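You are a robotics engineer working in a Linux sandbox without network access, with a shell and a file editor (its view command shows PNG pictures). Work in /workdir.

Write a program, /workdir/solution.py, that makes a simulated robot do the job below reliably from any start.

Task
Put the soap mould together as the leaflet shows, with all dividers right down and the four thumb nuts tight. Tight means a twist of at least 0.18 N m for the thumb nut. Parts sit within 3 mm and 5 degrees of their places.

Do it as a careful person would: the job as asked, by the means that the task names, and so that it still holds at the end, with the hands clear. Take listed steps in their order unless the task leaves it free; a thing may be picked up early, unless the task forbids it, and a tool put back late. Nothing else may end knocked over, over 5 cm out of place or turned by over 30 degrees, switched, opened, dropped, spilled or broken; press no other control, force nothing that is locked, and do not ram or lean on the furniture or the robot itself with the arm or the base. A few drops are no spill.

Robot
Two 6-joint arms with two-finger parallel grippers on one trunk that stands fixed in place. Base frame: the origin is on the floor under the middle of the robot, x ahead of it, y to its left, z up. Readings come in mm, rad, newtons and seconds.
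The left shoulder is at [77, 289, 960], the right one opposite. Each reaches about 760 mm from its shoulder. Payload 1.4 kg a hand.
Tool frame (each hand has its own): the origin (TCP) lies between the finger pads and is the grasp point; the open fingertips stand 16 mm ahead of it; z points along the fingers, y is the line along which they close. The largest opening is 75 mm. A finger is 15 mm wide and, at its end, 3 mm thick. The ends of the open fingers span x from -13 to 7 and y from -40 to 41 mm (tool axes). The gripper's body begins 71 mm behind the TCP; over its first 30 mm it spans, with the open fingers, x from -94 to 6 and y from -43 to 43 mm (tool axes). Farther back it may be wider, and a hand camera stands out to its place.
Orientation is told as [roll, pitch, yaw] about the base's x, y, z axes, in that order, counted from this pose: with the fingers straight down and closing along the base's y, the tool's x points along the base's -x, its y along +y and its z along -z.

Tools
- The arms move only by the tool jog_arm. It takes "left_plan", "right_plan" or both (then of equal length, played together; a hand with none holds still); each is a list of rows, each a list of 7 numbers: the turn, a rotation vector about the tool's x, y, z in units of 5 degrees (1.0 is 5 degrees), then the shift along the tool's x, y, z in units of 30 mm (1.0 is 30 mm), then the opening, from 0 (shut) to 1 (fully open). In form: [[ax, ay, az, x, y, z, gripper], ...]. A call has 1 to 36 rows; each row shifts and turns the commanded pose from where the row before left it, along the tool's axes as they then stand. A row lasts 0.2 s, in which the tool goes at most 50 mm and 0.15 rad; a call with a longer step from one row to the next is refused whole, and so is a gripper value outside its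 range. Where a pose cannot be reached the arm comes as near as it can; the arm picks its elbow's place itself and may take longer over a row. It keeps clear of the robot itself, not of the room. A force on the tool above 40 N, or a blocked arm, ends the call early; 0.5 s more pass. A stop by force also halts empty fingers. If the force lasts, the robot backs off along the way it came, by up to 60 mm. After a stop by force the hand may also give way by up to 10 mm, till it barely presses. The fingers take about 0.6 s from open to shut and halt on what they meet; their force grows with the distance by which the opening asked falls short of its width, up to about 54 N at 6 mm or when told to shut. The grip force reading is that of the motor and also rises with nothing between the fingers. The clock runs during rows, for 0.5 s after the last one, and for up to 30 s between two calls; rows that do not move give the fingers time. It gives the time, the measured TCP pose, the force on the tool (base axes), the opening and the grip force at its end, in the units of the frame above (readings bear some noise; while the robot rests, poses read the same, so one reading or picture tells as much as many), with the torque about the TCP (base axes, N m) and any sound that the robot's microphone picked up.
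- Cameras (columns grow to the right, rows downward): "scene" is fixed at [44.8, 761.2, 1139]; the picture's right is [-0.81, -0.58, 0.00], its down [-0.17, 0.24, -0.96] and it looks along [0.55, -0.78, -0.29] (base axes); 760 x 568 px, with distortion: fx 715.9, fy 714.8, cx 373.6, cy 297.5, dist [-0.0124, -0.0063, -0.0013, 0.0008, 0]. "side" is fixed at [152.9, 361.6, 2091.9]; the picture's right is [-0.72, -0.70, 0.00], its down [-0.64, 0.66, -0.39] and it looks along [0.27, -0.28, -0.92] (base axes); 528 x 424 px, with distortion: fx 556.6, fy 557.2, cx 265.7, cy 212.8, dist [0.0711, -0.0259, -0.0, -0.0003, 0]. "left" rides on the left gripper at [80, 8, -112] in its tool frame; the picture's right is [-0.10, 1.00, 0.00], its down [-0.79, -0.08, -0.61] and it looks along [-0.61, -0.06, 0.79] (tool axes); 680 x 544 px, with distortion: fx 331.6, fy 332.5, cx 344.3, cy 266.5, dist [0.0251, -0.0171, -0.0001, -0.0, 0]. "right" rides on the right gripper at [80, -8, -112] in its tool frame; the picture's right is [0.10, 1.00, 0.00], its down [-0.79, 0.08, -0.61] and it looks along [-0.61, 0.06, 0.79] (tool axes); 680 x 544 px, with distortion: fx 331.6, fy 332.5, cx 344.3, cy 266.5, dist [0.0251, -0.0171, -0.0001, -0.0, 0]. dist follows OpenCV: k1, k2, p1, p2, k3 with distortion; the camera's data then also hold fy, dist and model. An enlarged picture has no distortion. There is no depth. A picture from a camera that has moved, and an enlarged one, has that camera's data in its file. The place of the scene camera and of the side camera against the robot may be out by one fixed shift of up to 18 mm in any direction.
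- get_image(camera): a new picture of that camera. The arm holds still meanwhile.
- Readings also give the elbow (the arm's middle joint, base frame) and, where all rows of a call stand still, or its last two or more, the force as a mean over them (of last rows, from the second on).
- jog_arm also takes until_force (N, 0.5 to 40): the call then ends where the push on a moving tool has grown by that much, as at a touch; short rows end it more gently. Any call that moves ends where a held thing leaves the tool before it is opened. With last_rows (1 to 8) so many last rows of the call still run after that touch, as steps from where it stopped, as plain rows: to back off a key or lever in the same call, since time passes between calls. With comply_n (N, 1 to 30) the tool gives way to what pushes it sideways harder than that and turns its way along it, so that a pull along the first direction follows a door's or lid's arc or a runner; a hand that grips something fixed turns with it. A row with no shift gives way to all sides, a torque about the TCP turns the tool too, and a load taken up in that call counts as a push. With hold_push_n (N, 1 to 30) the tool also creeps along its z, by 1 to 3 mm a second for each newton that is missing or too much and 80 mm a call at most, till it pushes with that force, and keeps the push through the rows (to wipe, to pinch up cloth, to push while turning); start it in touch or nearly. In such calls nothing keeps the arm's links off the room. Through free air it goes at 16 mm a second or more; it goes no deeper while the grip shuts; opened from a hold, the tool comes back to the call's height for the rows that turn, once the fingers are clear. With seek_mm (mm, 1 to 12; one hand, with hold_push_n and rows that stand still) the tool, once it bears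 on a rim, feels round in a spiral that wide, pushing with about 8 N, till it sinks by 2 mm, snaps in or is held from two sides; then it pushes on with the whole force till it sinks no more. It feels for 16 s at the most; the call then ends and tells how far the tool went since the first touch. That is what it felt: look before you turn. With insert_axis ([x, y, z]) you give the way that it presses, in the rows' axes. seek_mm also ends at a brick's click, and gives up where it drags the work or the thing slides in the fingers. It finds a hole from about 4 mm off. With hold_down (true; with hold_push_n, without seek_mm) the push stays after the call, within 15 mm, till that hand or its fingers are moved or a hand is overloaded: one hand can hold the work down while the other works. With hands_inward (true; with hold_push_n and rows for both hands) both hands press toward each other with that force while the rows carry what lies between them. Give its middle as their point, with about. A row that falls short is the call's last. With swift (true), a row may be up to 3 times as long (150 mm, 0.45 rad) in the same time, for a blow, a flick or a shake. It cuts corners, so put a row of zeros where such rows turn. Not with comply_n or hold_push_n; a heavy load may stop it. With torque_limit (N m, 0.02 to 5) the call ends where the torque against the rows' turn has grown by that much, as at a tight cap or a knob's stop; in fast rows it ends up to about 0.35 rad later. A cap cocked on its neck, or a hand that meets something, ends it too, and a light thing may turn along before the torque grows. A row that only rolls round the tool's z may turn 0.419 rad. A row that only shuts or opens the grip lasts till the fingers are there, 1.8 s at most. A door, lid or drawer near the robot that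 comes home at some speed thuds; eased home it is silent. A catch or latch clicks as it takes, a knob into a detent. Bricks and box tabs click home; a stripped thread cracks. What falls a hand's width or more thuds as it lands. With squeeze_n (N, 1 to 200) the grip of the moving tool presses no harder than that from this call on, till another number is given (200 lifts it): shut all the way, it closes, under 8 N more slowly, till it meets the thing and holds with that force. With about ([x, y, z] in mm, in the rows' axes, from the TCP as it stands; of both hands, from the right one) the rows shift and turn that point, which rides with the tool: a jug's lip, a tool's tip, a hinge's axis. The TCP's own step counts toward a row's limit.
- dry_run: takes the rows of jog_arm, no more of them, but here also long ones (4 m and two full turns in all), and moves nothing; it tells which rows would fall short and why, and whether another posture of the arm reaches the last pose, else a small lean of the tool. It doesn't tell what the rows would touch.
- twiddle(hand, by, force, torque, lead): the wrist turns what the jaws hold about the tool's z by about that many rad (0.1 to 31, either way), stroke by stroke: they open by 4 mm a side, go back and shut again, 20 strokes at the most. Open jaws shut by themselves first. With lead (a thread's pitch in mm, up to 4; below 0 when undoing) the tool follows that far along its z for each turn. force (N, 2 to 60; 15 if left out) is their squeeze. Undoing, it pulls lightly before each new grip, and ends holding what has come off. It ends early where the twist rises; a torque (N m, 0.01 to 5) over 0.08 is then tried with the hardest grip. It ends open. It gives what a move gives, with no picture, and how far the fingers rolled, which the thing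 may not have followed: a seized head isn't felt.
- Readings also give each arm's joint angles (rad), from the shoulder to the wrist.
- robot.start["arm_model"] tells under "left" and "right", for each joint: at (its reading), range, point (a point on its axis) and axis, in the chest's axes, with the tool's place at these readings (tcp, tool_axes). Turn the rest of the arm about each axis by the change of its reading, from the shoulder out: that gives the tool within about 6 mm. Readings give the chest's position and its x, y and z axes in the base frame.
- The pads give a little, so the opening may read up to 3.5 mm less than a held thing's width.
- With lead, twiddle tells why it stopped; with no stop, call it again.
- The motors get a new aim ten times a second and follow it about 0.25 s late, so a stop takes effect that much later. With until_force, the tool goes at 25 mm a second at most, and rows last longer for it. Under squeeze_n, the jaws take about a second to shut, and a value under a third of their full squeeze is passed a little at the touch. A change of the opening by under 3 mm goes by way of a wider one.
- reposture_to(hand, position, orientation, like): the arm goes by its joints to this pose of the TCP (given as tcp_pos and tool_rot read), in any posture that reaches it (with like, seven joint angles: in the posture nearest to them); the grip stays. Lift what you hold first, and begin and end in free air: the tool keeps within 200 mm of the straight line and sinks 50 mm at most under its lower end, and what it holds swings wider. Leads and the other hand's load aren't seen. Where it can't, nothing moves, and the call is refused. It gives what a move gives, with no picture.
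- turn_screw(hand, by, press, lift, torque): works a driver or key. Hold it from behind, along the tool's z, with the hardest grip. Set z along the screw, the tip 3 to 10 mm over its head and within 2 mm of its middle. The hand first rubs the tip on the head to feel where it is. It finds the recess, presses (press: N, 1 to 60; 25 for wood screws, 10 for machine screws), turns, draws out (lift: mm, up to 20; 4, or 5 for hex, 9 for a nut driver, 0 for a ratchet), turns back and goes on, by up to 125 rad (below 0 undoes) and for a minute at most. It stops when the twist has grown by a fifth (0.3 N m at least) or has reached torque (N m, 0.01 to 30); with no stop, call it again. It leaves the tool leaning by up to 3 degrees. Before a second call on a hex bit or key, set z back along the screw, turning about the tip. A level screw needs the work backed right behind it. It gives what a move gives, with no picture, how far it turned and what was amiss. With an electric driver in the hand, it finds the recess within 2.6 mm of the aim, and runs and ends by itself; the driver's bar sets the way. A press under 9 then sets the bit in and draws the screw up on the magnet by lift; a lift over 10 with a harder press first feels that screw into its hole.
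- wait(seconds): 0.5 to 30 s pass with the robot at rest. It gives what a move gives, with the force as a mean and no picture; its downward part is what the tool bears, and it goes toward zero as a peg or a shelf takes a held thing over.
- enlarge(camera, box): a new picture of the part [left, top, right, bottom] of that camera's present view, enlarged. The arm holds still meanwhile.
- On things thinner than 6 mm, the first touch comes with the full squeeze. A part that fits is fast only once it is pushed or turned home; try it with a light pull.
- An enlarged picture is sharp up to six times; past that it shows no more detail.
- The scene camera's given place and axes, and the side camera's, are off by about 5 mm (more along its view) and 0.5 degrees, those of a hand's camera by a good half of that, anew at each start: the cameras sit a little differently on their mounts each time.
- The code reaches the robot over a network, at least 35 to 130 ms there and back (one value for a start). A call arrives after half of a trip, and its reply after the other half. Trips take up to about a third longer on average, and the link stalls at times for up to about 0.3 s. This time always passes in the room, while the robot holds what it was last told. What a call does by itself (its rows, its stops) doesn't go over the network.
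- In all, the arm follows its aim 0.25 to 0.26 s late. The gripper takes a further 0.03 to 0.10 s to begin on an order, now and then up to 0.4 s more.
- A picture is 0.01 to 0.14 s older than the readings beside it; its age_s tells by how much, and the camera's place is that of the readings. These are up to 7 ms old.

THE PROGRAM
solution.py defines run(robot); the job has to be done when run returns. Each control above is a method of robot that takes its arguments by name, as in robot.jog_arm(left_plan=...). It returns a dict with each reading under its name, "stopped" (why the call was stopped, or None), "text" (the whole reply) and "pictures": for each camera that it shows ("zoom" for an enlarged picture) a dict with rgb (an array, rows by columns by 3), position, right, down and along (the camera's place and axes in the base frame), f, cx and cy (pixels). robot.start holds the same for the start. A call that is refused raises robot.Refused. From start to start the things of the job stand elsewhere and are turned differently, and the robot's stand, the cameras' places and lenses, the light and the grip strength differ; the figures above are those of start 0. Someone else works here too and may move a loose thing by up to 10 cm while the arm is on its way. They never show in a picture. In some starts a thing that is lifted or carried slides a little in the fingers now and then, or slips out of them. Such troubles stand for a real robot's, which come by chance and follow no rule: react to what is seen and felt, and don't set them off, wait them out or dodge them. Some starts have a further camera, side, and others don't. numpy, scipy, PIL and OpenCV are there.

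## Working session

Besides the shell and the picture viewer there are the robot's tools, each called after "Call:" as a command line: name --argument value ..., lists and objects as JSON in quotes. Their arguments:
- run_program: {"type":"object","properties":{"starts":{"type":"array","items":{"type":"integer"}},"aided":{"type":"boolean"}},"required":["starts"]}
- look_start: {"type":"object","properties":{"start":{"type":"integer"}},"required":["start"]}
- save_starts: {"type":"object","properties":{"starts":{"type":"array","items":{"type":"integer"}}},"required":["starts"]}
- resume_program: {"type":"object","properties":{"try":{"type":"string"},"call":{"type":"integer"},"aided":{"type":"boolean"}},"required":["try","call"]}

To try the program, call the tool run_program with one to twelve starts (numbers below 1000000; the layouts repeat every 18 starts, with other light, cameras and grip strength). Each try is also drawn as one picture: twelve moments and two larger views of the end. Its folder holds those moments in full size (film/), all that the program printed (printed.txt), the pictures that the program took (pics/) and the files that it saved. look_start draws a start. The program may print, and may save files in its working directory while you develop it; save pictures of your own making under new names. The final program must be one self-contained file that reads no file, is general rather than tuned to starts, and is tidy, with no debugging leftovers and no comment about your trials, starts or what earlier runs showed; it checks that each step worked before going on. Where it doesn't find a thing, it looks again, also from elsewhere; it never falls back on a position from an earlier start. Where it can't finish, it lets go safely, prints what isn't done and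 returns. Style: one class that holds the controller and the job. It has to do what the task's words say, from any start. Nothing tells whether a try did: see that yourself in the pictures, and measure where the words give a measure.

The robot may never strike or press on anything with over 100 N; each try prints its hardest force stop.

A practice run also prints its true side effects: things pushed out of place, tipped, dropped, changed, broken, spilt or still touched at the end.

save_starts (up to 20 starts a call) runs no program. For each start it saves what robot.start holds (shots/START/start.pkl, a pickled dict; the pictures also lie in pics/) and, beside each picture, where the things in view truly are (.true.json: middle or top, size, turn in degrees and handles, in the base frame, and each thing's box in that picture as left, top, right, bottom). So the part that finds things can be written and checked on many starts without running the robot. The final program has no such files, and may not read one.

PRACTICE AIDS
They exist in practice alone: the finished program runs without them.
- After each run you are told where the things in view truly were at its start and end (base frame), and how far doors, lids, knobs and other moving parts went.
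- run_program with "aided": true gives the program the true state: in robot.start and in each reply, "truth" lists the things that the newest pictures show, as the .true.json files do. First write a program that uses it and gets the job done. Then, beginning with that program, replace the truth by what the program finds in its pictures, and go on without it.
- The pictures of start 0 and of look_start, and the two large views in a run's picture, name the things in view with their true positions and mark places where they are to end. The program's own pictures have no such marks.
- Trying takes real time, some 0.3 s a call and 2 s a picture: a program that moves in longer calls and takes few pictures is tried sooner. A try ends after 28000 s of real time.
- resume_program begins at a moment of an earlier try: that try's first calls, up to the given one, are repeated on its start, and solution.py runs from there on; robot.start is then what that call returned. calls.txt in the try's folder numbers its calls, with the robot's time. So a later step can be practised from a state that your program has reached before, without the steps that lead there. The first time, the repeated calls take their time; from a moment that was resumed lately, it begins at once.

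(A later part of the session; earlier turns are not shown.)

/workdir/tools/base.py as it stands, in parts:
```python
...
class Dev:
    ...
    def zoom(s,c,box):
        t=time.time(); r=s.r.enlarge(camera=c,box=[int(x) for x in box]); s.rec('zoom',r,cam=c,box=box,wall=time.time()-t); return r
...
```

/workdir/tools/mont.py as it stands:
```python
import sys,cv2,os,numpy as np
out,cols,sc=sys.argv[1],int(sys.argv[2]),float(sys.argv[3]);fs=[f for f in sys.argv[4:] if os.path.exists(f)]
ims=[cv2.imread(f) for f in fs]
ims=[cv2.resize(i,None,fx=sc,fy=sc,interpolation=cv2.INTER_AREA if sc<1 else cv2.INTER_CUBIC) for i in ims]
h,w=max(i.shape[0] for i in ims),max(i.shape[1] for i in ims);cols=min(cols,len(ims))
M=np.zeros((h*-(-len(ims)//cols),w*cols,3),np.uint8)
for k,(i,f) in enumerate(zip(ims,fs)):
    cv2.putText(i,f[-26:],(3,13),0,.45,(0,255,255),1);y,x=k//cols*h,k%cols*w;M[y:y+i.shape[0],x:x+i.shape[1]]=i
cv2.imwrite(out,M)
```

View /workdir/runs/032_start108/film.png

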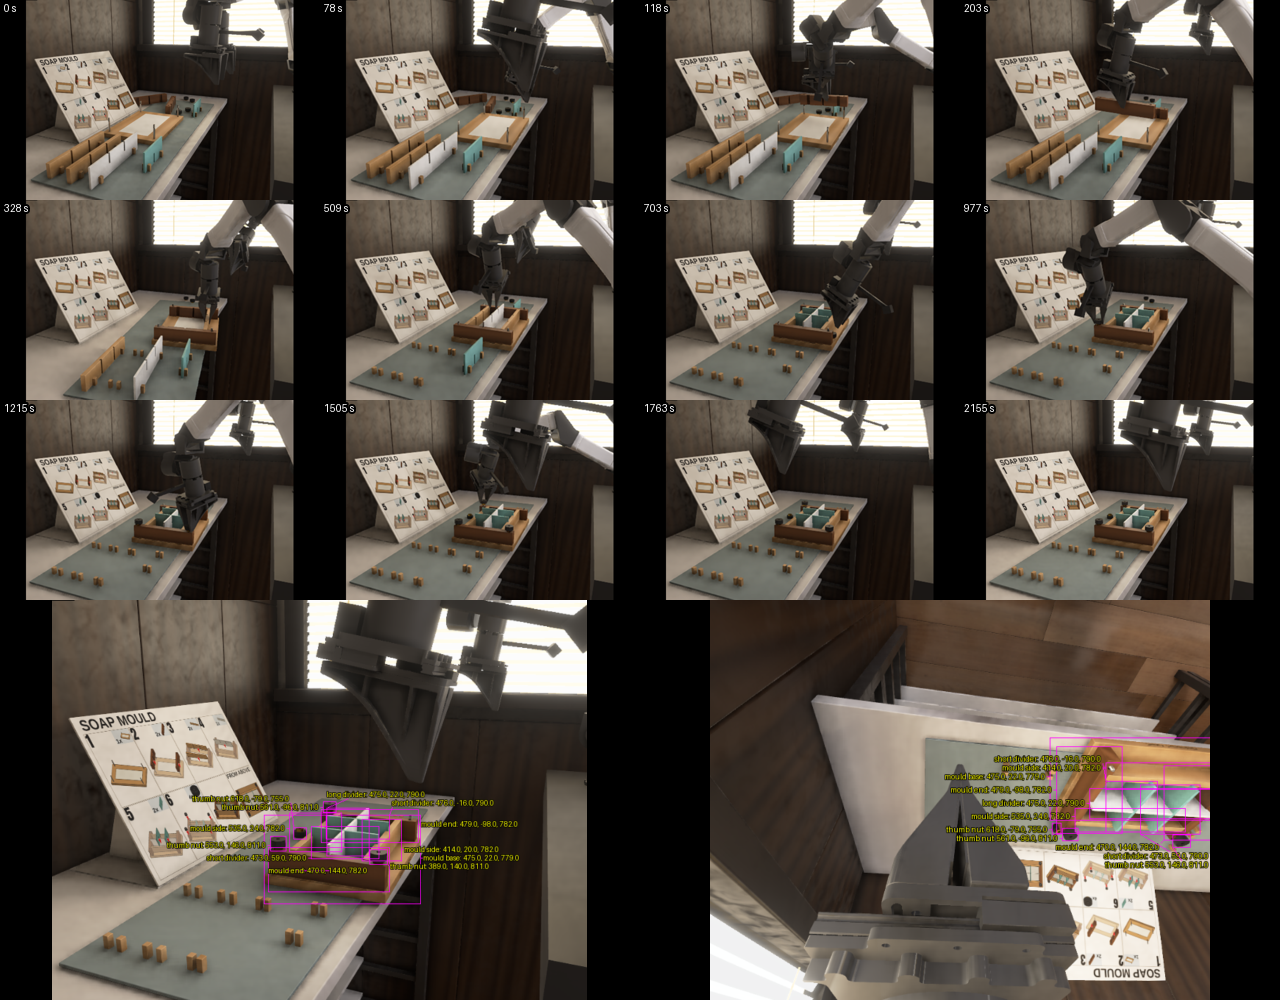

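```bash
cd /workdir; cmp solution.py bak/final_b.py && echo same; grep -n "tint" src/* | head -60
```

```text
same
src/20_state.py:37:                            holding=None, anchored=False, tint=np.array([4.9, 0, -0.1]))
src/30_vision.py:22:        view = Record(node=arm.camera, arm=arm, focal=picture['f'], tint=arm.tint, rgb=rgb,
src/30_vision.py:113:        alike = likeness(colour_features(profile) - edges.view.tint, edges.colours[:, None], 2)
src/30_vision.py:195:    def note_tint(self, view):
src/30_vision.py:205:            features = features[np.all(abs(features - view.tint) < (0.7, 0.15, 0.15), 1)]
src/30_vision.py:207:                view.tint = view.arm.tint = np.median(features, 0)
src/40_finding.py:20:            features = colour_features(view.smooth) - view.tint.astype(np.float32)
src/40_finding.py:49:        features = colour_features(view.smooth) - view.tint.astype(np.float32)
src/40_finding.py:66:        base, arm, before, tint, trials = self.base, view.arm, self.snapshot(), view.tint, []
src/40_finding.py:72:            view.tint, known = tint, base.known
src/40_finding.py:78:            self.note_tint(view)
src/40_finding.py:80:            trials.append((share * min(1, count / (150 if len(mould) == 1 else 60)), self.snapshot(), view.tint))
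src/40_finding.py:84:        share, after, found_tint = max(trials, key=lambda trial: trial[0])
src/40_finding.py:87:        view.tint = arm.tint = found_tint if found else tint
src/40_finding.py:113:                features = colour_features(view.smooth) - view.tint.astype(np.float32)
src/60_survey.py:12:            self.note_tint(view)
src/60_survey.py:96:                    self.note_tint(view)
```

```bash
cd /workdir; cat runs/032_start117/printed.txt | head -60; ls runs/032_start117/pics | head -40; cat tools/off.py
```

```text
Setback: the base is not where it was
Setback: the base is not where it was
Setback: the base is not where it was
Setback: the end is not where it was
Setback: the end is not where it was
Setback: the end cannot be reached
Setback: the end is not where it was
Setback: the end is not where it was
Setback: the end cannot be reached
Setback: the end is not where it was
Setback: the end is not where it was
Setback: the end is not where it was
Setback: the end cannot be reached
Setback: the end is not where it was
Setback: the end is not where it was
Setback: the end cannot be reached
Setback: the end is not where it was
Setback: the end is not where it was
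Setback: the end is not where it was
Setback: the end is not where it was
Setback: the end is not where it was
Setback: the end cannot be reached
Setback: the end is not where it was
Setback: the end cannot be reached
Setback: the end is not where it was
Not in place: end, side, side, long divider, short divider, short divider, nut, nut, nut, nut
000_left.json
000_left.png
000_right.json
000_right.png
000_scene.json
000_scene.png
000_side.json
000_side.png
002_zoom.json
002_zoom.png
003_zoom.json
003_zoom.png
006_zoom.json
006_zoom.png
007_zoom.json
007_zoom.png
010_zoom.json
010_zoom.png
011_zoom.json
011_zoom.png
014_zoom.json
014_zoom.png
015_zoom.json
015_zoom.png
019_zoom.json
019_zoom.png
024_zoom.json
024_zoom.png
025_zoom.json
025_zoom.png
029_zoom.json
029_zoom.png
030_zoom.json
030_zoom.png
033_zoom.json
033_zoom.png
034_zoom.json
034_zoom.png
037_zoom.json
037_zoom.png
# offline helpers
import sys;sys.path.insert(0,'/workdir/tools')
from core import *
import pickle,json,glob,time
np.set_printoptions(suppress=True,linewidth=200,precision=2)
KIND={'mould base':'base','mould end':'end','mould side':'side','long divider':'long divider','short divider':'short divider','thumb nut':'nut','mould kit board':'board'}
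def truth(s):
    th={}
    for f in glob.glob(f'/workdir/shots/{s%18}/pics/*.true.json'):
        for t in json.load(open(f))['things']: th[(t['name'],tuple(t['centre']))]=t
    out=[]
    for k in sorted(th):
        t=th[k]
        if t['name'] not in KIND: continue
        kind=KIND[t['name']];p=np.array(t['centre']);p[2]={'base':761.5,'board':746}.get(kind,p[2])
        out.append((kind,frame(p,turn(Z,np.radians(t['yaw'])+np.pi*(kind in('end','side')))),t['tilt']))
    return sorted(out,key=lambda t:(t[0]!='board',t[0]!='base'))
def pic(f):
    j=json.load(open(f[:-4]+'.json'));j['rgb']=cv2.imread(f)[:,:,::-1].copy();return j
def survey(s):
    run=sorted(glob.glob(f'/workdir/runs/0[01][09]_start{s}/log.pkl'))[-1][:-8]
    L=pickle.load(open(run+'/log.pkl','rb'));fs=sorted(glob.glob(run+'/pics/*zoom.png'));out=[]
    for e in L:
        if e['kind']=='jog': last=e['r']
        else: out.append((e['cam'],last,pic(fs.pop(0))))
    return Record(start=pickle.load(open(f'/workdir/shots/{s}/start.pkl','rb'))),out
def draw(a,v,sc=1,parts=None,mask=True):
    im=cv2.resize(v.rgb[:,:,::-1],None,fx=sc,fy=sc,interpolation=cv2.INTER_CUBIC if sc>1 else cv2.INTER_AREA);so=a.solids()
    for b in parts or [p for p in a.parts if p.known]:
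        s=a.edges_in(v,b,so)
        if s is None: continue
        for p,t,k in zip((s.spots+.5)*sc-.5,s.tangents,s.bold): cv2.line(im,tuple(((p-t)*16).astype(int).tolist()),tuple(((p+t)*16).astype(int).tolist()),(0,255,0) if k else(255,0,255),1,cv2.LINE_AA,4)
    if mask: cv2.drawContours(im,[(c*sc).astype(int) for c in cv2.findContours(v.blocked,cv2.RETR_LIST,cv2.CHAIN_APPROX_SIMPLE)[0]],-1,(0,0,255),1)
    return im
def sheet(ims,cols,out):
    h=max(i.shape[0] for i in ims);w=max(i.shape[1] for i in ims);M=np.zeros((-(-len(ims)//cols)*h,cols*w,3),np.uint8)
    for k,i in enumerate(ims): r,c=divmod(k,cols);M[r*h:r*h+i.shape[0],c*w:c*w+i.shape[1]]=i
    cv2.imwrite(out,M)
```

```bash
cd /workdir; sed -n 1,60p src/30_vision.py; sed -n 95,125p src/30_vision.py; sed -n 190,215p src/30_vision.py; cat src/40_finding.py | sed -n 1,135p
```

```text
    # ------------------------------------------------------------------------ seeing

    def photograph(self, arm, points=None):
        """A picture by the hand's camera, enlarged to the given points."""
        camera = arm.camera
        middle, half = camera.frame / 2, camera.frame / 2
        if points is not None:
            spots = pixels(camera, carry(inverse(self.pose(camera)), points))
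            low, high = np.clip([spots.min(0) - 22, spots.max(0) + 22], 0, camera.frame)
            half = half * np.clip(((high - low) / camera.frame).max(), 0.25, 1)
            middle = np.clip((low + high) / 2, half, camera.frame - half)
        box = [int(round(edge)) for edge in (*(middle - half), *(middle + half))]
        for _ in range(3):
            picture = self.robot.enlarge(camera=arm.name, box=box)['pictures']['zoom']
            if np.linalg.norm(picture['position'] - carry(arm.reading, camera.mount)) < 1.7:
                break
            self.read(self.robot.wait(seconds=1.5))  # the arm hasn't come to rest yet
        return self.new_view(arm, picture)

    def new_view(self, arm, picture):
        rgb = np.ascontiguousarray(picture['rgb'], np.uint8)
        view = Record(node=arm.camera, arm=arm, focal=picture['f'], tint=arm.tint, rgb=rgb,
                      centre=np.array([picture['cx'], picture['cy']]), chances=None, specks=None,
                      smooth=cv2.GaussianBlur(rgb.astype(np.float32), (0, 0), 0.8))
        view.blocked = np.zeros(rgb.shape[:2], np.uint8)
        for each in self.arms:
            pieces = [carry(each.T, piece) for piece in self.hand_pieces(each.width, each is not arm)]
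            if each is not arm:
                ball = corners((-38, -38, -38), (38, 38, 38))
                pieces += [np.vstack([ball + a, ball + b])
                           for a, b in zip(each.links[1:4], each.links[2:5])]
            self.paint(view.blocked, view, pieces)
        rim = 2 * int(view.focal / 90) + 1
        view.blocked = cv2.dilate(view.blocked, np.ones((rim, rim), np.uint8))
        return view

    @staticmethod
    def hand_pieces(width, whole=True):
        fingers = [(piece + width / 2 * Y) * [1, way, 1] for piece in FINGER for way in (1, -1)]
        return fingers + [PALM] + [MOTOR, CAMERA] * whole

    def paint(self, mask, view, pieces):
        """Marks where convex pieces lie in a view."""
        to_camera = inverse(self.pose(view.node))
        for piece in pieces:
            points = carry(to_camera, piece)
            if points[:, 2].min() > 10:
                cv2.fillConvexPoly(mask, cv2.convexHull(pixels(view, points).astype(np.int32)), 1)

    def in_sight(self, view, points, solids):
        """The indices of the points that the view shows, and all points' pixels."""
        camera = self.pose(view.node)
        local = carry(inverse(camera), points)
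        spots = pixels(view, local)
        limit = np.array(view.blocked.shape[::-1]) - 5
        shown = np.flatnonzero((local[:, 2] > 20) & np.all((spots > 4) & (spots < limit), 1))
        shown = shown[view.blocked[spots[shown, 1].astype(int), spots[shown, 0].astype(int)] == 0]
        if len(shown):
            shown = shown[~hidden(points[shown], camera[:3, 3], solids)]
        return shown, spots
        miss = lines - (pixels(edges.view, local) * edges.normals).sum(1)
        return miss, np.c_[slope, np.cross(world - PIVOT, slope)]

    def doubt(self, edges):
        """How far (px) the filter expects the samples to be off."""
        rows = self.misfit(edges, 0)[1] @ (self.twist(edges.part) - self.twist(edges.view.node))
        return np.sqrt(np.percentile((rows @ self.cov * rows).sum(1), 75))

    @staticmethod
    def trace(edges, width):
        """Looks across each sample for the picture's likeliest edge within about width px."""
        span = int(2.3 * width) + 4
        across = np.arange(-span, span + 1)[None, :, None] * edges.normals[:, None]
        profile = sum(sample(edges.view.smooth, (edges.spots + way * edges.tangents)[:, None] + across)
                      for way in (-1.5, 0, 1.5)) / 3
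        slope = (profile[:, 2:] - profile[:, :-2]) / 2
        steepness = np.sqrt(slope.mean(2) ** 2 + 6 * slope.var(2))
        strength = steepness[:, 1:-1] * 130 / (profile[:, 2:-2].mean(2) + 40)
        alike = likeness(colour_features(profile) - edges.view.tint, edges.colours[:, None], 2)
        inside, outside = alike[:, :-4], alike[:, 4:]
        before, here, after = steepness[:, :-2], steepness[:, 1:-1], steepness[:, 2:]
        offsets = np.arange(-span + 2, span - 1)
        merit = np.sqrt(np.minimum(strength, 25)) * np.exp(-0.5 * (offsets / width) ** 2)
        merit *= (0.1 + inside * (1 - 0.7 * outside * edges.bold[:, None]))
        merit *= (here >= before) & (here > after) & (strength > 1.3)
        best = np.arange(len(merit)), merit.argmax(1)
        curve = np.minimum(before[best] - 2 * here[best] + after[best], -1e-6)
        edges.offsets = offsets[best[1]] + np.clip(0.5 * (before[best] - after[best]) / curve, -1, 1)
        edges.lines = (edges.spots * edges.normals).sum(1) + edges.offsets
        edges.strength = np.minimum(1, strength[best] / 7) * (merit[best] > 0)
        edges.alike = inside[best]
        if part.evidence < 0:
            self.attach(part, part.parent, part.shape.flip)
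            self.note('flipped', part, part.evidence)
        part.evidence = min(abs(part.evidence), 6)

    def note_tint(self, view):
        """Takes the board's colour in the view as the reference for all other colours."""
        if self.board.known:
            grid = carry(self.pose(self.board), np.mgrid[-420:421:12, -130:131:12, 0:1].reshape(3, -1).T)
        else:
            grid = np.mgrid[-80:61:8, -300:301:8, 0:1].reshape(3, -1).T - PLATE * Z
            grid = grid + self.pose(self.base)[:3, 3]
        shown, spots = self.in_sight(view, grid, self.solids())
        if len(shown) > 40:
            features = colour_features(sample(view.smooth, spots[None, shown]))[0]
            features = features[np.all(abs(features - view.tint) < (0.7, 0.15, 0.15), 1)]
            if len(features) > 0.4 * len(shown):
                view.tint = view.arm.tint = np.median(features, 0)
                view.chances = None

    def keep(self, view):
        """Gives a view its own place in the filter, so that it can be searched later."""
        view.node = self.new_node('view', view.node, frame(), np.zeros(6))
        self.attach(view.node, self.ground)
        return view

    # ------------------------------------------------------------------------ finding

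    def floor(self, points, below=None):
        """The height of the table, the board or the base under each point."""
        points = np.atleast_2d(points)
        heights = np.full(len(points), TABLE)
        for part in (self.board, self.base):
            if part is below:
                break
            if part.known:
                pose = self.pose(part)
                local = (points[:, :2] - pose[:2, 3]) @ pose[:2, :2]
                heights[np.all(abs(local) < part.shape.size[:2] / 2, 1)] = pose[2, 3]
        return heights

    @staticmethod
    def chance(view, colour):
        """Each pixel's chance of showing a class of colour."""
        if view.chances is None:
            features = colour_features(view.smooth) - view.tint.astype(np.float32)
            alike = np.stack([likeness(features, k) ** 1.5 for k in range(CLASSES.index('brass'))])
            view.chances = (255 * alike / (alike.sum(0) + 0.01)).astype(np.uint8)
        return view.chances[CLASSES.index(colour)] / np.float32(255)

    def plan_of(self, views, images, height):
        """The mean of the views' images on a level plane, seen from above, without known parts."""
        total, seen = np.zeros((2, *PLAN_CELLS), np.float32)
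        for view, image in zip(views, images):
            blocked = view.blocked.copy()
            self.paint(blocked, view, [carry(self.pose(part), part.shape.corners)
                                       for part in self.kit
                                       if part.known and (self.base.known or part.parent is not self.base)])
            to_camera = inverse(self.pose(view.node))
            plane = np.c_[CELL * to_camera[:3, 1], CELL * to_camera[:3, 0],
                          carry(to_camera, [*PLAN_CORNER, height])]
            lens = np.array([[view.focal, 0, view.centre[0]], [0, view.focal, view.centre[1]], Z])
            free = (blocked == 0).astype(np.float32)
            warped = cv2.warpPerspective(np.dstack([image * free, free]), lens @ plane, PLAN_CELLS[::-1],
                                         flags=cv2.INTER_LINEAR | cv2.WARP_INVERSE_MAP)
            x, y = np.ogrid[:PLAN_CELLS[0], :PLAN_CELLS[1]]
            depth = plane[2, 0] * y + plane[2, 1] * x + plane[2, 2]
            weight = (depth > 30) * np.minimum(1, (300 / np.maximum(depth, 1)) ** 2)
            total += warped[..., 0] * weight
            seen += warped[..., 1] * weight
        return total / (seen + 0.05)

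    def guess_base(self, view):
        """Where a view most likely shows a pale sheet in a frame of pine."""
        features = colour_features(view.smooth) - view.tint.astype(np.float32)
        warmth = np.clip((features[..., 1] - features[..., 2] - 0.25) / 0.2, 0, 1)
        pine, pale = (self.plan_of([view], [tone * np.clip((features[..., 0] - least) / 0.4, 0, 1)],
                                   BOARD + PLATE) for tone, least in ((warmth, -0.6), (1 - warmth, 0)))

        def rate(angle):
            sheet, plate, around = (footprint(*size, angle, 76)
                                    for size in ((218, 107), (280, 200), (320, 240)))
            border = correlate(pine - pale, plate - sheet) - correlate(pine, around - plate)
            return np.minimum(border, 1.5 * correlate(pale - pine, sheet))

        _, x, y, angle = peaks(rate, np.radians(np.arange(0, 180, 5)), 1, (1, 1))[0]
        angle = heading(self.pose(self.base)) + wrapped(angle - heading(self.pose(self.base)), np.pi)
        return frame((x, y, BOARD + PLATE), turn(Z, angle))

    def find_base(self, view):
        """Anchors a view on the base, however far the wrist is off; tells whether that worked."""
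        base, arm, before, tint, trials = self.base, view.arm, self.snapshot(), view.tint, []
        mould = [base] + [part for part in self.kit if part.parent is base]
        for tilt in itertools.product((0,) if arm.anchored else (0, -0.06, 0.06), repeat=2):
            guess = np.zeros(len(self.cov))
            guess[arm.at][3:5] = tilt
            self.restore(before, guess)
            view.tint, known = tint, base.known
            pose = self.guess_base(view)
            if not known:
                self.put(base, self.ground, pose, [2, 2, 0.3, 0.001, 0.001, 0.02])
            self.impose(base, view.node, inverse(self.pose(view.node)) @ pose, [7, 7, 30, 0.2, 0.2, 0.05])
            base.known = True
            self.note_tint(view)
            share, count = self.agreement(self.fit([view], mould, 0.8), base)
            trials.append((share * min(1, count / (150 if len(mould) == 1 else 60)), self.snapshot(), view.tint))
            base.known = known
            if trials[-1][0] > 0.85:
                break
        share, after, found_tint = max(trials, key=lambda trial: trial[0])
        found = share > 0.72
        self.restore(after if found else before)
        view.tint = arm.tint = found_tint if found else tint
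        base.known |= found
        return found

    def find_board(self, views):
        """Finds the board by its rim; that also tells the arms' errors far from the base."""
        grey, pale = (self.plan_of(views, [self.chance(view, name) for view in views],
                                   BOARD) for name in ('board', 'table'))

        def rate(angle):
            inner, board, around = (footprint(860 + rim, 280 + rim, angle, 196) for rim in (-50, 0, 50))
            return correlate(grey - pale, board - inner) + correlate(pale - grey, around - board)

        _, x, y, angle = peaks(rate, np.radians(np.arange(-98, -81, 1.0)), 1, (1, 1))[0]
        before = self.snapshot()
        self.put(self.board, self.ground, frame((x, y, BOARD), turn(Z, angle)),
                 [6, 4, 0.3, 0.001, 0.001, 0.01])
        found = self.fit(views, [self.board, self.base])
        self.board.known = self.agreement(found, self.board)[0] > 0.5
        if not self.board.known:
            self.restore(before)

    def unexplained(self, view, colour):
        """Each pixel's chance of showing something of this colour other than the base."""
        if colour == 'black':  # shade is as dark as a nut, so go by the contrast with what is around
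            if view.specks is None:
                features = colour_features(view.smooth) - view.tint.astype(np.float32)
                size = int(view.focal / 6)
                depth = cv2.morphologyEx(features[..., 0].copy(), cv2.MORPH_BLACKHAT, np.ones((size, size)))
                warmth = features[..., 1] - features[..., 2]
                knob, hub = (0.55 - warmth) / 0.15, cv2.dilate((warmth - 1.1) / 0.2, np.ones((5, 5)))
                view.specks = np.clip((depth - 0.3) / 0.3, 0, 1) * np.clip(np.maximum(knob, hub), 0, 1)
            return view.specks
        covered = np.zeros_like(view.blocked)
        if colour in ('pine', 'white'):
            self.paint(covered, view, [carry(self.pose(self.base), self.base.shape.corners)])
        return self.chance(view, colour) * (1 - np.float32(0.6) * covered)

    def guesses(self, kind, views):
        """Likely places of parts of a kind, best first, each with the poses that it may stand for."""
        shape, found = SHAPES[kind], []
        images = [self.unexplained(view, shape.colour) for view in views]
        cells = PLAN_CORNER + CELL * np.moveaxis(np.indices(PLAN_CELLS), 0, -1)
        right, back = np.moveaxis((cells - self.room()[:2, 3]) @ self.room()[:2, :2], -1, 0)
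        on_table = (right < WALL - 15) & (-160 < back) & (back < np.where(abs(right) < 225, 160, 290))
        on_table |= self.floor(cells.reshape(-1, 2)).reshape(PLAN_CELLS) > TABLE
        if kind == 'nut' and any(part.done for part in self.kit):  # the mould is dark inside
            base = self.pose(self.base)
            on_table &= np.any(abs((cells - base[:2, 3]) @ base[:2, :2]) > (132, 70), -1)
```

```bash
cd /workdir; cat src/60_survey.py; sed -n 1,60p src/20_state.py; grep -n "def colour_features" -A14 src/10*; grep -n "def likeness" -A8 src/10*; grep -n "COLOUR\|WOOD\|BOARD" src/10* | head -20
```

```text
    # ------------------------------------------------------------------------ looking

    def look(self, arm, points=None, parts=None):
        """Takes a picture and refines the estimate by it."""
        view = self.photograph(arm, points)
        self.interpret([view], parts)
        return view

    def interpret(self, views, parts=None):
        """Fits the parts to views of one moment; notes in each how well it bears each part out."""
        for view in views:
            self.note_tint(view)
        parts, before = [part for part in parts or self.parts if part.known], self.snapshot()

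        def attempt(fitted, shaken=(), slid=None, slide=None):
            self.restore(before)
            for node in shaken:
                self.shake(node)
            if slid:
                slid.T = stepped(slid.T, slide)
                self.loosen(slid, [1.5, 0, 1.5, 0, 0.03, 0])
            found = self.fit(views, fitted)
            seen = {part: self.agreement(found, part) for part in fitted}
            each = [{part: self.agreement([edges for edges in found if edges.view is view], part)
                     for part in fitted} for view in views]
            return Record(total=sum((share - 0.45) * count for share, count in seen.values()), seen=seen,
                          each=each, state=self.snapshot(), how=(shaken, slid, slide))

        def better(old, new, doubtful):
            margin = 0.06 * min(old.seen[part][1] for part in doubtful) + 0.02 * abs(old.total)
            return new if new.total > old.total + margin else old

        best = attempt(parts)
        poor = [part for part, (share, count) in best.seen.items() if share < 0.72 and count > 20]
        if poor:
            loose = [part for part in poor if not part.done and part.parent not in self.arms]
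            best = better(best, attempt(parts, [*loose, self.ground, *[view.arm for view in views]]), poor)
        for index, view in enumerate(views):
            held = self.other(view.arm).holding
            if held in parts and best.each[index][held][0] < 0.72:
                self.restore(best.state)
                slides = [np.r_[x, 0, z, 0, tilt, 0] for x, z, tilt in [*SLIDES, (self.best_shift(held, views), 0, 0)]]
                best = better(best, max((attempt(parts, best.how[0], held, slide) for slide in slides),
                                        key=lambda each: each.total), [held])
        self.restore(best.state)
        sound = [part for part, (share, count) in best.seen.items() if share > 0.45 or count < 12]
        if len(sound) < len(parts):
            attempt(sound, *best.how)
        for part, (share, count) in best.seen.items():
            part.doubted = share < 0.35 and count > 40 or part.doubted and (share < 0.8 or count < 20)
        for view, seen in zip(views, best.each):
            view.seen = seen
            self.note('look', view.arm, view, best.how)
            for part, (share, _) in seen.items():
                if part in self.kit and part.name != 'nut' and part.parent is not self.base and share > 0.7:
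                    self.weigh_flip(view, part)

    def best_shift(self, part, views):
        """How far a bar has to be shifted along its length for its ends and grooves to fit the views."""
        pose, scores = part.T, {0: 0}
        for shift in np.arange(-110, 111, 1.25) if part.name != 'nut' else []:
            part.T = pose @ frame(shift * X)
            found = [edges for view in views if (edges := self.edges_in(view, part, self.solids()))]
            for edges in found:
                self.trace(edges, 2.5)
            scores[shift] = sum(edges.trust @ (self.marks(edges) - 0.45) for edges in found)
        part.T = pose
        return max(scores, key=scores.get)

    def shake(self, node):
        """Allows for a larger error than usual."""
        if node in self.arms:
            self.loosen(node, np.r_[np.zeros(18), 3 * WOBBLE, np.zeros(3)])
        else:
            self.loosen(node, [4, 4, 3, 0.04, 0.04, 0.03] if node in self.kit else [4, 4, 0, 0, 0, 0.015])
        if node in self.kit:
            self.settle(node)

    def survey(self, outlooks):
        """Looks over the table with both hands and searches for all that isn't known."""
        views = []
        for index in outlooks:
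            for arm in self.arms:
                arm.opening = 0
            self.travel_both({arm: OUTLOOKS[index] for arm in self.arms})
            for arm in self.arms:
                if arm.anchored and self.base.known:
                    views.append(self.keep(self.look(arm)))
                else:
                    view = self.photograph(arm)
                    arm.anchored |= self.find_base(view)
                    views += [self.keep(view)] if arm.anchored else []
            if len(views) > 3 and self.base.known and not self.board.known:
                self.find_board(views)
                for view in views:
                    self.note_tint(view)
        for part in sorted(self.kit, key=lambda part: SEARCH_ORDER.index(part.name)):
            if not part.known and self.board.known and not self.find_in_place(part, views):
                self.find_part(part, views)
        self.drop_views()

    def park(self, *arms):
        self.travel_both({arm: PARKED[arm.name] for arm in arms if abs(arm.q - PARKED[arm.name]).max() > 0.1})
class MouldAssembler:
    """The controller and the job."""

    def __init__(self, robot):
        self.robot = robot
        self.troubles = Setback, robot.Refused, ValueError, IndexError  # the last two: a fit or a plan that fails
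        self.cov = np.zeros((0, 0))
        self.nodes, self.parts = [], []
        self.left, self.right = self.arms = [self.new_arm('left', 1), self.new_arm('right', -1)]
        self.read(robot.start)
        for arm in self.arms:
            arm.aim = arm.q
        self.ground = self.new_node('table', None, frame(PIVOT), [40, 40, 0.3, 5e-4, 5e-4, 0.1])
        self.board, self.base = self.new_part('board'), self.new_part('base')
        self.searches = self.drawings = self.slides = 0
        self.home = None
        self.misses, self.snags, self.begun = [], [], []  # holds that failed, spots that may be taken, places tried
        self.kit = [self.new_part(kind) for kind, places in PLACES.items() for _ in places]

    # ------------------------------------------------------------------------ the estimate

    def new_node(self, name, parent, pose, spread, **more):
        """Adds something to the filter whose pose is kept relative to its parent."""
        at = slice(len(self.cov), len(self.cov) + len(spread))
        self.cov = block_diag(self.cov, np.diag(np.square(spread)))
        self.nodes.append(Record(at=at, name=name, parent=parent, T=pose, **more))
        return self.nodes[-1]

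    def new_arm(self, name, side):
        """An arm's errors: per joint an offset, sag, play and a passing wobble, and one shift."""
        start = self.robot.start
        tool = tool_pose(start[name + '_tcp_pos'], start[name + '_tool_rot'])
        spread = np.r_[[0.02] * 3, [0.05] * 3, [0.001, 0.003, 0.004, 0.004, 0.003, 0.001],
                       [0.002] * 6, WOBBLE, [10] * 3]
        arm = self.new_node(name, None, tool, spread, side=side, errors=np.zeros(27), q=None,
                            aim=None, opening=OPENING, slack=np.zeros(6), lag=LAG.copy(),
                            holding=None, anchored=False, tint=np.array([4.9, 0, -0.1]))
        arm.errors[7:10] = 0.001, 0.004, 0.004
        picture = start['pictures'][name]
        axes = np.array([picture['right'], picture['down'], picture['along']]).T
        mount = inverse(tool) @ frame(picture['position'], Rotation.from_matrix(axes).as_matrix())
        arm.camera = self.new_node(name + ' camera', arm, mount, [2] * 3 + [0.005] * 3,
                                   focal=picture['f'], frame=np.array(picture['rgb'].shape[1::-1]),
                                   centre=np.array([picture['cx'], picture['cy']]), mount=mount[:3, 3])
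        return arm

    def new_part(self, kind):
        self.parts.append(self.new_node(kind, self.ground, frame(), np.ones(6), shape=SHAPES[kind],
                                        known=False, doubted=False, place=None, done=False, evidence=0))
        return self.parts[-1]

    def read(self, reply):
        """Takes over the readings of a reply."""
        self.reply = reply
        for arm in self.arms:
            arm.width = reply[arm.name + '_gripper_width']
            arm.reading = tool_pose(reply[arm.name + '_tcp_pos'], reply[arm.name + '_tool_rot'])
            self.sense(arm, np.array(reply[arm.name + '_joint angles'])[JOINTS], arm.reading)

    def sense(self, arm, q, tool):
504:def colour_features(rgb):
505-    logs = np.log(np.asarray(rgb, np.float32) + 4)
506-    return np.stack([logs.mean(-1), logs[..., 0] - logs[..., 1], logs[..., 2] - logs[..., 1]], -1)
507-
508-
509-def likeness(features, classes, shade=1.0):
510-    """How well colour features suit the given classes, from 0 to 1; shade excuses darkness."""
511-    means, spreads = np.array(list(COLOURS.values()), np.float32).transpose(1, 0, 2)
512-    misses = (features - means[classes]) / spreads[classes]
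513-    misses[misses[..., 0] < 0] /= np.float32([shade, shade ** 0.5, shade ** 0.5])
514-    return np.exp(-0.2 * np.square(misses).sum(-1))
515-
516-
517-def pixels(view, camera_points):
518-    depth = np.maximum(camera_points[..., 2:], 1)
509:def likeness(features, classes, shade=1.0):
510-    """How well colour features suit the given classes, from 0 to 1; shade excuses darkness."""
511-    means, spreads = np.array(list(COLOURS.values()), np.float32).transpose(1, 0, 2)
512-    misses = (features - means[classes]) / spreads[classes]
513-    misses[misses[..., 0] < 0] /= np.float32([shade, shade ** 0.5, shade ** 0.5])
514-    return np.exp(-0.2 * np.square(misses).sum(-1))
515-
516-
517-def pixels(view, camera_points):
211:TABLE, BOARD, PLATE = 740.0, 746.0, 15.5  # heights of table and board, thickness of the base
229:COLOURS = {
239:CLASSES = list(COLOURS)
511:    means, spreads = np.array(list(COLOURS.values()), np.float32).transpose(1, 0, 2)
```

```bash
cd /workdir; sed -n 229,239p src/10*; cat > /tmp/t1.py <<'E'
import cv2,numpy as np,glob,re
np.set_printoptions(suppress=True,precision=2,linewidth=200)
def cf(rgb):
    logs=np.log(np.asarray(rgb,np.float32)+4)
    return np.stack([logs.mean(-1),logs[...,0]-logs[...,1],logs[...,2]-logs[...,1]],-1)
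seen=set()
for d in sorted(glob.glob('runs/0[23]*_start*')):
    s=int(d.split('start')[1].split('_')[0]) if d.split('start')[1].isdigit() else None
    if s is None or s in seen: continue
    fs=sorted(glob.glob(d+'/pics/*zoom.png'))[:2]
    if len(fs)<2: continue
    seen.add(s);out=[]
    for f in [d+'/pics/000_left.png',d+'/pics/000_right.png']+fs:
        im=cv2.imread(f)
        if im is None: continue
        F=cf(cv2.GaussianBlur(im[:,:,::-1],(0,0),1.5)).reshape(-1,3)
        out.append(np.median(F,0))
    print(s,*out)
E
python3 /tmp/t1.py; python3 tools/mont.py v/m.jpg 3 0.6 runs/032_start117/pics/000_left.png runs/032_start117/pics/000_right.png runs/032_start117/pics/002_zoom.png runs/032_start117/pics/003_zoom.png runs/032_start117/pics/006_zoom.png runs/032_start117/pics/007_zoom.png
```

```text
COLOURS = {
    'board': ((-0.08, 0, 0), (0.24, 0.028, 0.035)),
    'table': ((0.3, 0.08, -0.01), (0.22, 0.025, 0.03)),
    'white': ((0.45, 0.04, 0.05), (0.24, 0.03, 0.04)),
    'pine': ((-0.1, 0.28, -0.31), (0.32, 0.05, 0.08)),
    'brown': ((-0.7, 0.41, -0.33), (0.28, 0.07, 0.11)),
    'teal': ((0.05, -0.26, 0.05), (0.28, 0.07, 0.04)),
    'black': ((-1.05, 0.13, -0.07), (0.35, 0.05, 0.06)),
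    'brass': ((-0.8, 0.3, -1.05), (0.5, 0.12, 0.35)),
    'steel': ((-0.15, 0.18, -0.15), (0.4, 0.06, 0.09))}
CLASSES = list(COLOURS)
1 [ 4.22  0.08 -0.12] [ 4.42  0.08 -0.13] [ 4.3   0.07 -0.11] [ 4.38  0.08 -0.13]
5 [ 4.48  0.02 -0.05] [ 4.57  0.07 -0.09] [ 4.43  0.   -0.05] [ 4.67  0.07 -0.09]
18 [ 4.57  0.07 -0.11] [ 4.32  0.08 -0.12] [ 4.41  0.06 -0.11] [ 4.28  0.08 -0.11]
21 [ 4.3   0.14 -0.13] [ 4.47  0.08 -0.13] [ 4.29  0.07 -0.1 ] [ 4.51  0.07 -0.11]
24 [ 4.54  0.09 -0.13] [ 4.77  0.1  -0.14] [ 4.71  0.09 -0.13] [ 4.74  0.1  -0.13]
26 [ 4.44  0.08 -0.11] [ 4.56  0.08 -0.11] [ 4.42  0.06 -0.1 ] [ 4.55  0.08 -0.12]
27 [ 4.62  0.01 -0.07] [ 4.67  0.06 -0.11] [ 4.62  0.   -0.07] [ 4.58  0.07 -0.12]
28 [ 4.51  0.09 -0.09] [ 4.71  0.09 -0.1 ] [ 4.47  0.1  -0.1 ] [ 4.74  0.09 -0.1 ]
29 [ 4.39  0.11 -0.12] [ 4.56  0.1  -0.11] [ 4.45  0.1  -0.12] [ 4.55  0.1  -0.11]
30 [ 4.38  0.09 -0.1 ] [ 4.88  0.08 -0.12] [ 4.51  0.08 -0.1 ] [ 4.7   0.09 -0.12]
31 [ 4.47  0.15 -0.16] [ 4.54  0.19 -0.2 ] [ 4.32  0.13 -0.15] [ 4.65  0.16 -0.18]
32 [ 4.6   0.06 -0.08] [ 4.75  0.06 -0.09] [ 4.47  0.07 -0.09] [ 4.63  0.06 -0.09]
33 [ 4.46  0.13 -0.12] [ 4.54  0.11 -0.11] [ 4.27  0.11 -0.11] [ 4.57  0.12 -0.1 ]
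35 [ 4.47  0.12 -0.12] [ 4.5   0.09 -0.13] [ 4.33  0.11 -0.12] [ 4.55  0.09 -0.12]
36 [ 4.36  0.11 -0.1 ] [ 4.59  0.12 -0.12] [ 4.31  0.07 -0.09] [ 4.47  0.12 -0.11]
39 [ 4.4   0.11 -0.13] [ 3.95  0.12 -0.17] [ 4.35  0.07 -0.12] [ 4.47  0.12 -0.15]
40 [ 4.48  0.12 -0.12] [ 4.42  0.14 -0.16] [ 4.25  0.11 -0.11] [ 4.58  0.13 -0.14]
43 [ 4.45  0.14 -0.14] [ 4.38  0.13 -0.12] [ 4.25  0.13 -0.13] [ 4.53  0.11 -0.1 ]
44 [ 4.4   0.1  -0.12] [ 4.47  0.08 -0.11] [ 4.46  0.06 -0.1 ] [ 4.48  0.08 -0.11]
45 [ 4.48  0.11 -0.13] [ 4.66  0.08 -0.11] [ 4.7   0.11 -0.12] [ 4.62  0.08 -0.11]
46 [ 4.73  0.04 -0.1 ] [ 4.7   0.1  -0.14] [ 4.38  0.06 -0.12] [ 4.66  0.1  -0.14]
47 [ 4.31  0.08 -0.07] [ 4.59  0.14 -0.13] [ 4.26  0.07 -0.07] [ 4.56  0.13 -0.12]
48 [ 4.5   0.09 -0.1 ] [ 4.85  0.08 -0.11] [ 4.57  0.08 -0.1 ] [ 4.69  0.09 -0.11]
49 [ 4.27  0.06 -0.1 ] [ 4.17  0.12 -0.15] [ 4.26  0.04 -0.09] [ 4.33  0.12 -0.14]
50 [ 4.55  0.06 -0.11] [ 4.6   0.09 -0.14] [ 4.47  0.07 -0.11] [ 4.68  0.08 -0.14]
51 [ 4.36  0.11 -0.14] [ 4.76  0.11 -0.15] [ 4.51  0.07 -0.11] [ 4.7   0.12 -0.15]
54 [ 4.27  0.06 -0.07] [ 4.5   0.04 -0.11] [ 4.16  0.03 -0.06] [ 4.51  0.03 -0.09]
55 [ 4.31  0.09 -0.09] [ 4.38  0.15 -0.13] [ 4.41  0.08 -0.09] [ 4.32  0.14 -0.12]
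56 [ 4.3   0.07 -0.1 ] [ 4.54  0.11 -0.1 ] [ 4.27  0.07 -0.1 ] [ 4.51  0.1  -0.1 ]
58 [ 4.31  0.1  -0.13] [ 4.54  0.11 -0.14] [ 4.26  0.09 -0.12] [ 4.64  0.1  -0.13]
59 [ 4.39  0.08 -0.1 ] [ 4.54  0.08 -0.12] [ 4.37  0.07 -0.1 ] [ 4.45  0.08 -0.13]
60 [ 4.66  0.1  -0.1 ] [ 4.76  0.1  -0.09] [ 4.56  0.11 -0.11] [ 4.62  0.1  -0.09]
66 [ 4.46  0.09 -0.11] [ 4.53  0.08 -0.11] [ 4.58  0.08 -0.11] [ 4.58  0.07 -0.1 ]
67 [ 4.39  0.11 -0.16] [ 4.51  0.16 -0.16] [ 4.25  0.1  -0.15] [ 4.38  0.13 -0.14]
68 [ 4.66  0.07 -0.08] [ 4.63  0.04 -0.05] [ 4.47  0.08 -0.09] [ 4.56  0.05 -0.05]
69 [ 4.4   0.11 -0.11] [ 4.36  0.11 -0.13] [ 4.32  0.08 -0.09] [ 4.51  0.11 -0.12]
70 [ 4.56  0.07 -0.06] [ 4.76  0.06 -0.09] [ 4.61  0.07 -0.06] [ 4.76  0.07 -0.09]
71 [ 4.53  0.09 -0.07] [ 4.76  0.1  -0.1 ] [ 4.58  0.07 -0.07] [ 4.7  0.1 -0.1]
0 [ 4.34  0.15 -0.15] [ 4.35  0.11 -0.11] [ 4.34  0.13 -0.14] [ 4.39  0.11 -0.11]
13 [ 4.41  0.09 -0.14] [ 4.48  0.09 -0.15] [ 4.36  0.07 -0.12] [ 4.58  0.06 -0.12]
15 [ 4.49  0.13 -0.11] [ 4.44  0.11 -0.09] [ 4.3   0.09 -0.08] [ 4.44  0.11 -0.08]
12 [ 4.28  0.09 -0.11] [ 4.87  0.08 -0.12] [ 4.49  0.08 -0.11] [ 4.73  0.09 -0.12]
72 [ 4.38  0.15 -0.15] [ 4.41  0.1  -0.12] [ 4.29  0.11 -0.13] [ 4.46  0.09 -0.1 ]
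73 [ 4.46  0.03 -0.06] [ 4.57  0.07 -0.12] [ 4.37  0.02 -0.06] [ 4.55  0.07 -0.11]
74 [ 4.52  0.04 -0.06] [ 4.78  0.07 -0.11] [ 4.49  0.04 -0.06] [ 4.65  0.07 -0.11]
75 [ 4.45  0.1  -0.11] [ 4.09  0.11 -0.12] [ 4.31  0.08 -0.09] [ 4.54  0.11 -0.11]
76 [ 4.47  0.11 -0.11] [ 4.55  0.14 -0.14] [ 4.25  0.1  -0.11] [ 4.6   0.13 -0.12]
77 [ 4.31  0.03 -0.09] [ 4.54  0.12 -0.14] [ 4.32  0.02 -0.09] [ 4.42  0.13 -0.14]
78 [ 4.8   0.02 -0.06] [ 4.53  0.11 -0.12] [ 4.63  0.03 -0.07] [ 4.52  0.11 -0.12]
79 [ 4.47  0.11 -0.12] [ 4.48  0.11 -0.13] [ 4.41  0.1  -0.12] [ 4.6   0.09 -0.11]
80 [ 4.52  0.11 -0.11] [ 4.6   0.06 -0.09] [ 4.62  0.1  -0.1 ] [ 4.61  0.06 -0.09]
81 [ 4.54  0.06 -0.07] [ 4.75  0.07 -0.11] [ 4.59  0.06 -0.07] [ 4.65  0.08 -0.11]
82 [ 4.64  0.11 -0.12] [ 4.55  0.1  -0.13] [ 4.3   0.12 -0.13] [ 4.48  0.1  -0.13]
83 [ 4.42  0.03 -0.1 ] [ 4.66  0.01 -0.07] [ 4.42  0.03 -0.1 ] [ 4.6   0.02 -0.07]
84 [ 4.43  0.08 -0.12] [ 4.14  0.11 -0.12] [ 4.51  0.08 -0.12] [ 4.72  0.09 -0.11]
85 [ 4.34  0.17 -0.16] [ 4.48  0.09 -0.12] [ 4.24  0.13 -0.14] [ 4.52  0.09 -0.1 ]
86 [ 4.62  0.09 -0.12] [ 4.59  0.08 -0.11] [ 4.44  0.1  -0.13] [ 4.65  0.08 -0.11]
87 [ 4.39  0.13 -0.14] [ 4.42  0.1  -0.11] [ 4.25  0.06 -0.1 ] [ 4.47  0.1  -0.11]
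88 [ 4.83  0.07 -0.08] [ 4.68  0.09 -0.11] [ 4.67  0.08 -0.09] [ 4.67  0.09 -0.11]
89 [ 4.46  0.11 -0.12] [ 4.51  0.07 -0.14] [ 4.35  0.09 -0.11] [ 4.58  0.07 -0.14]
90 [ 4.23  0.11 -0.12] [ 4.51  0.07 -0.09] [ 4.15  0.1  -0.11] [ 4.5   0.07 -0.08]
91 [ 4.31  0.09 -0.12] [ 4.44  0.14 -0.14] [ 4.35  0.08 -0.12] [ 4.47  0.14 -0.13]
92 [ 4.34  0.1  -0.11] [ 4.53  0.09 -0.11] [ 4.43  0.08 -0.1 ] [ 4.49  0.09 -0.11]
93 [ 4.4   0.06 -0.11] [ 4.57  0.03 -0.08] [ 4.27  0.04 -0.1 ] [ 4.58  0.04 -0.08]
94 [ 4.41  0.1  -0.1 ] [ 4.53  0.11 -0.11] [ 4.27  0.09 -0.09] [ 4.44  0.1  -0.11]
95 [ 4.27  0.08 -0.11] [ 4.43  0.05 -0.09] [ 4.32  0.08 -0.11] [ 4.39  0.05 -0.08]
100 [ 4.54  0.04 -0.06] [ 4.63  0.05 -0.1 ] [ 4.52  0.04 -0.07] [ 4.54  0.05 -0.1 ]
101 [ 4.28  0.   -0.07] [ 4.51  0.12 -0.13] [ 4.28  0.   -0.07] [ 4.46  0.12 -0.14]
102 [ 4.5   0.11 -0.13] [ 4.71  0.07 -0.12] [ 4.62  0.1  -0.13] [ 4.7   0.07 -0.12]
103 [ 4.42  0.14 -0.13] [ 4.39  0.08 -0.13] [ 4.35  0.12 -0.11] [ 4.45  0.05 -0.1 ]
104 [ 4.36  0.06 -0.11] [ 4.66  0.08 -0.11] [ 4.49  0.07 -0.12] [ 4.69  0.08 -0.11]
105 [ 4.5   0.09 -0.1 ] [ 4.58  0.06 -0.12] [ 4.33  0.07 -0.09] [ 4.51  0.07 -0.11]
106 [ 4.57  0.03 -0.08] [ 4.73  0.05 -0.07] [ 4.65  0.03 -0.08] [ 4.68  0.05 -0.07]
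107 [ 4.38  0.12 -0.11] [ 3.94  0.11 -0.12] [ 4.34  0.1  -0.11] [ 4.01  0.11 -0.11]
96 [ 4.53  0.06 -0.08] [ 4.75  0.08 -0.07] [ 4.62  0.06 -0.08] [ 4.64  0.08 -0.07]
97 [ 4.28  0.05 -0.11] [ 4.47  0.08 -0.15] [ 4.11  0.04 -0.1 ] [ 4.6   0.06 -0.11]
98 [ 4.41  0.12 -0.13] [ 4.57  0.12 -0.12] [ 4.45  0.11 -0.13] [ 4.54  0.12 -0.12]
99 [ 4.5   0.08 -0.1 ] [ 4.64  0.08 -0.1 ] [ 4.56  0.08 -0.1 ] [ 4.53  0.09 -0.11]
108 [ 4.43  0.06 -0.1 ] [ 4.48  0.1  -0.12] [ 4.38  0.05 -0.09] [ 4.46  0.1  -0.11]
109 [ 4.39  0.08 -0.08] [ 4.52  0.05 -0.07] [ 4.33  0.07 -0.08] [ 4.47  0.05 -0.06]
110 [ 4.48  0.08 -0.09] [ 4.86  0.05 -0.07] [ 4.36  0.06 -0.09] [ 4.75  0.05 -0.07]
111 [ 4.48  0.14 -0.13] [ 4.51  0.08 -0.12] [ 4.41  0.1  -0.11] [ 4.51  0.08 -0.11]
112 [ 4.48  0.09 -0.1 ] [ 4.45  0.07 -0.12] [ 4.36  0.08 -0.09] [ 4.61  0.05 -0.1 ]
113 [ 4.36  0.1  -0.11] [ 4.57  0.08 -0.09] [ 4.45  0.1  -0.11] [ 4.59  0.08 -0.09]
114 [ 4.55  0.05 -0.08] [ 4.78  0.07 -0.1 ] [ 4.74  0.05 -0.08] [ 4.78  0.07 -0.1 ]
115 [ 4.62  0.09 -0.08] [ 4.56  0.03 -0.07] [ 4.38  0.08 -0.07] [ 4.74  0.01 -0.04]
116 [ 4.51  0.07 -0.07] [ 4.59  0.06 -0.09] [ 4.56  0.06 -0.07] [ 4.63  0.06 -0.09]
117 [ 4.4   0.27 -0.22] [ 4.79  0.09 -0.1 ] [ 4.49  0.26 -0.22] [ 4.73  0.09 -0.1 ]
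118 [ 4.81  0.07 -0.11] [ 4.58  0.13 -0.17] [ 4.54  0.08 -0.12] [ 4.65  0.14 -0.17]
119 [ 4.49  0.1  -0.12] [ 4.58  0.08 -0.12] [ 4.21  0.1  -0.12] [ 4.56  0.08 -0.12]
```

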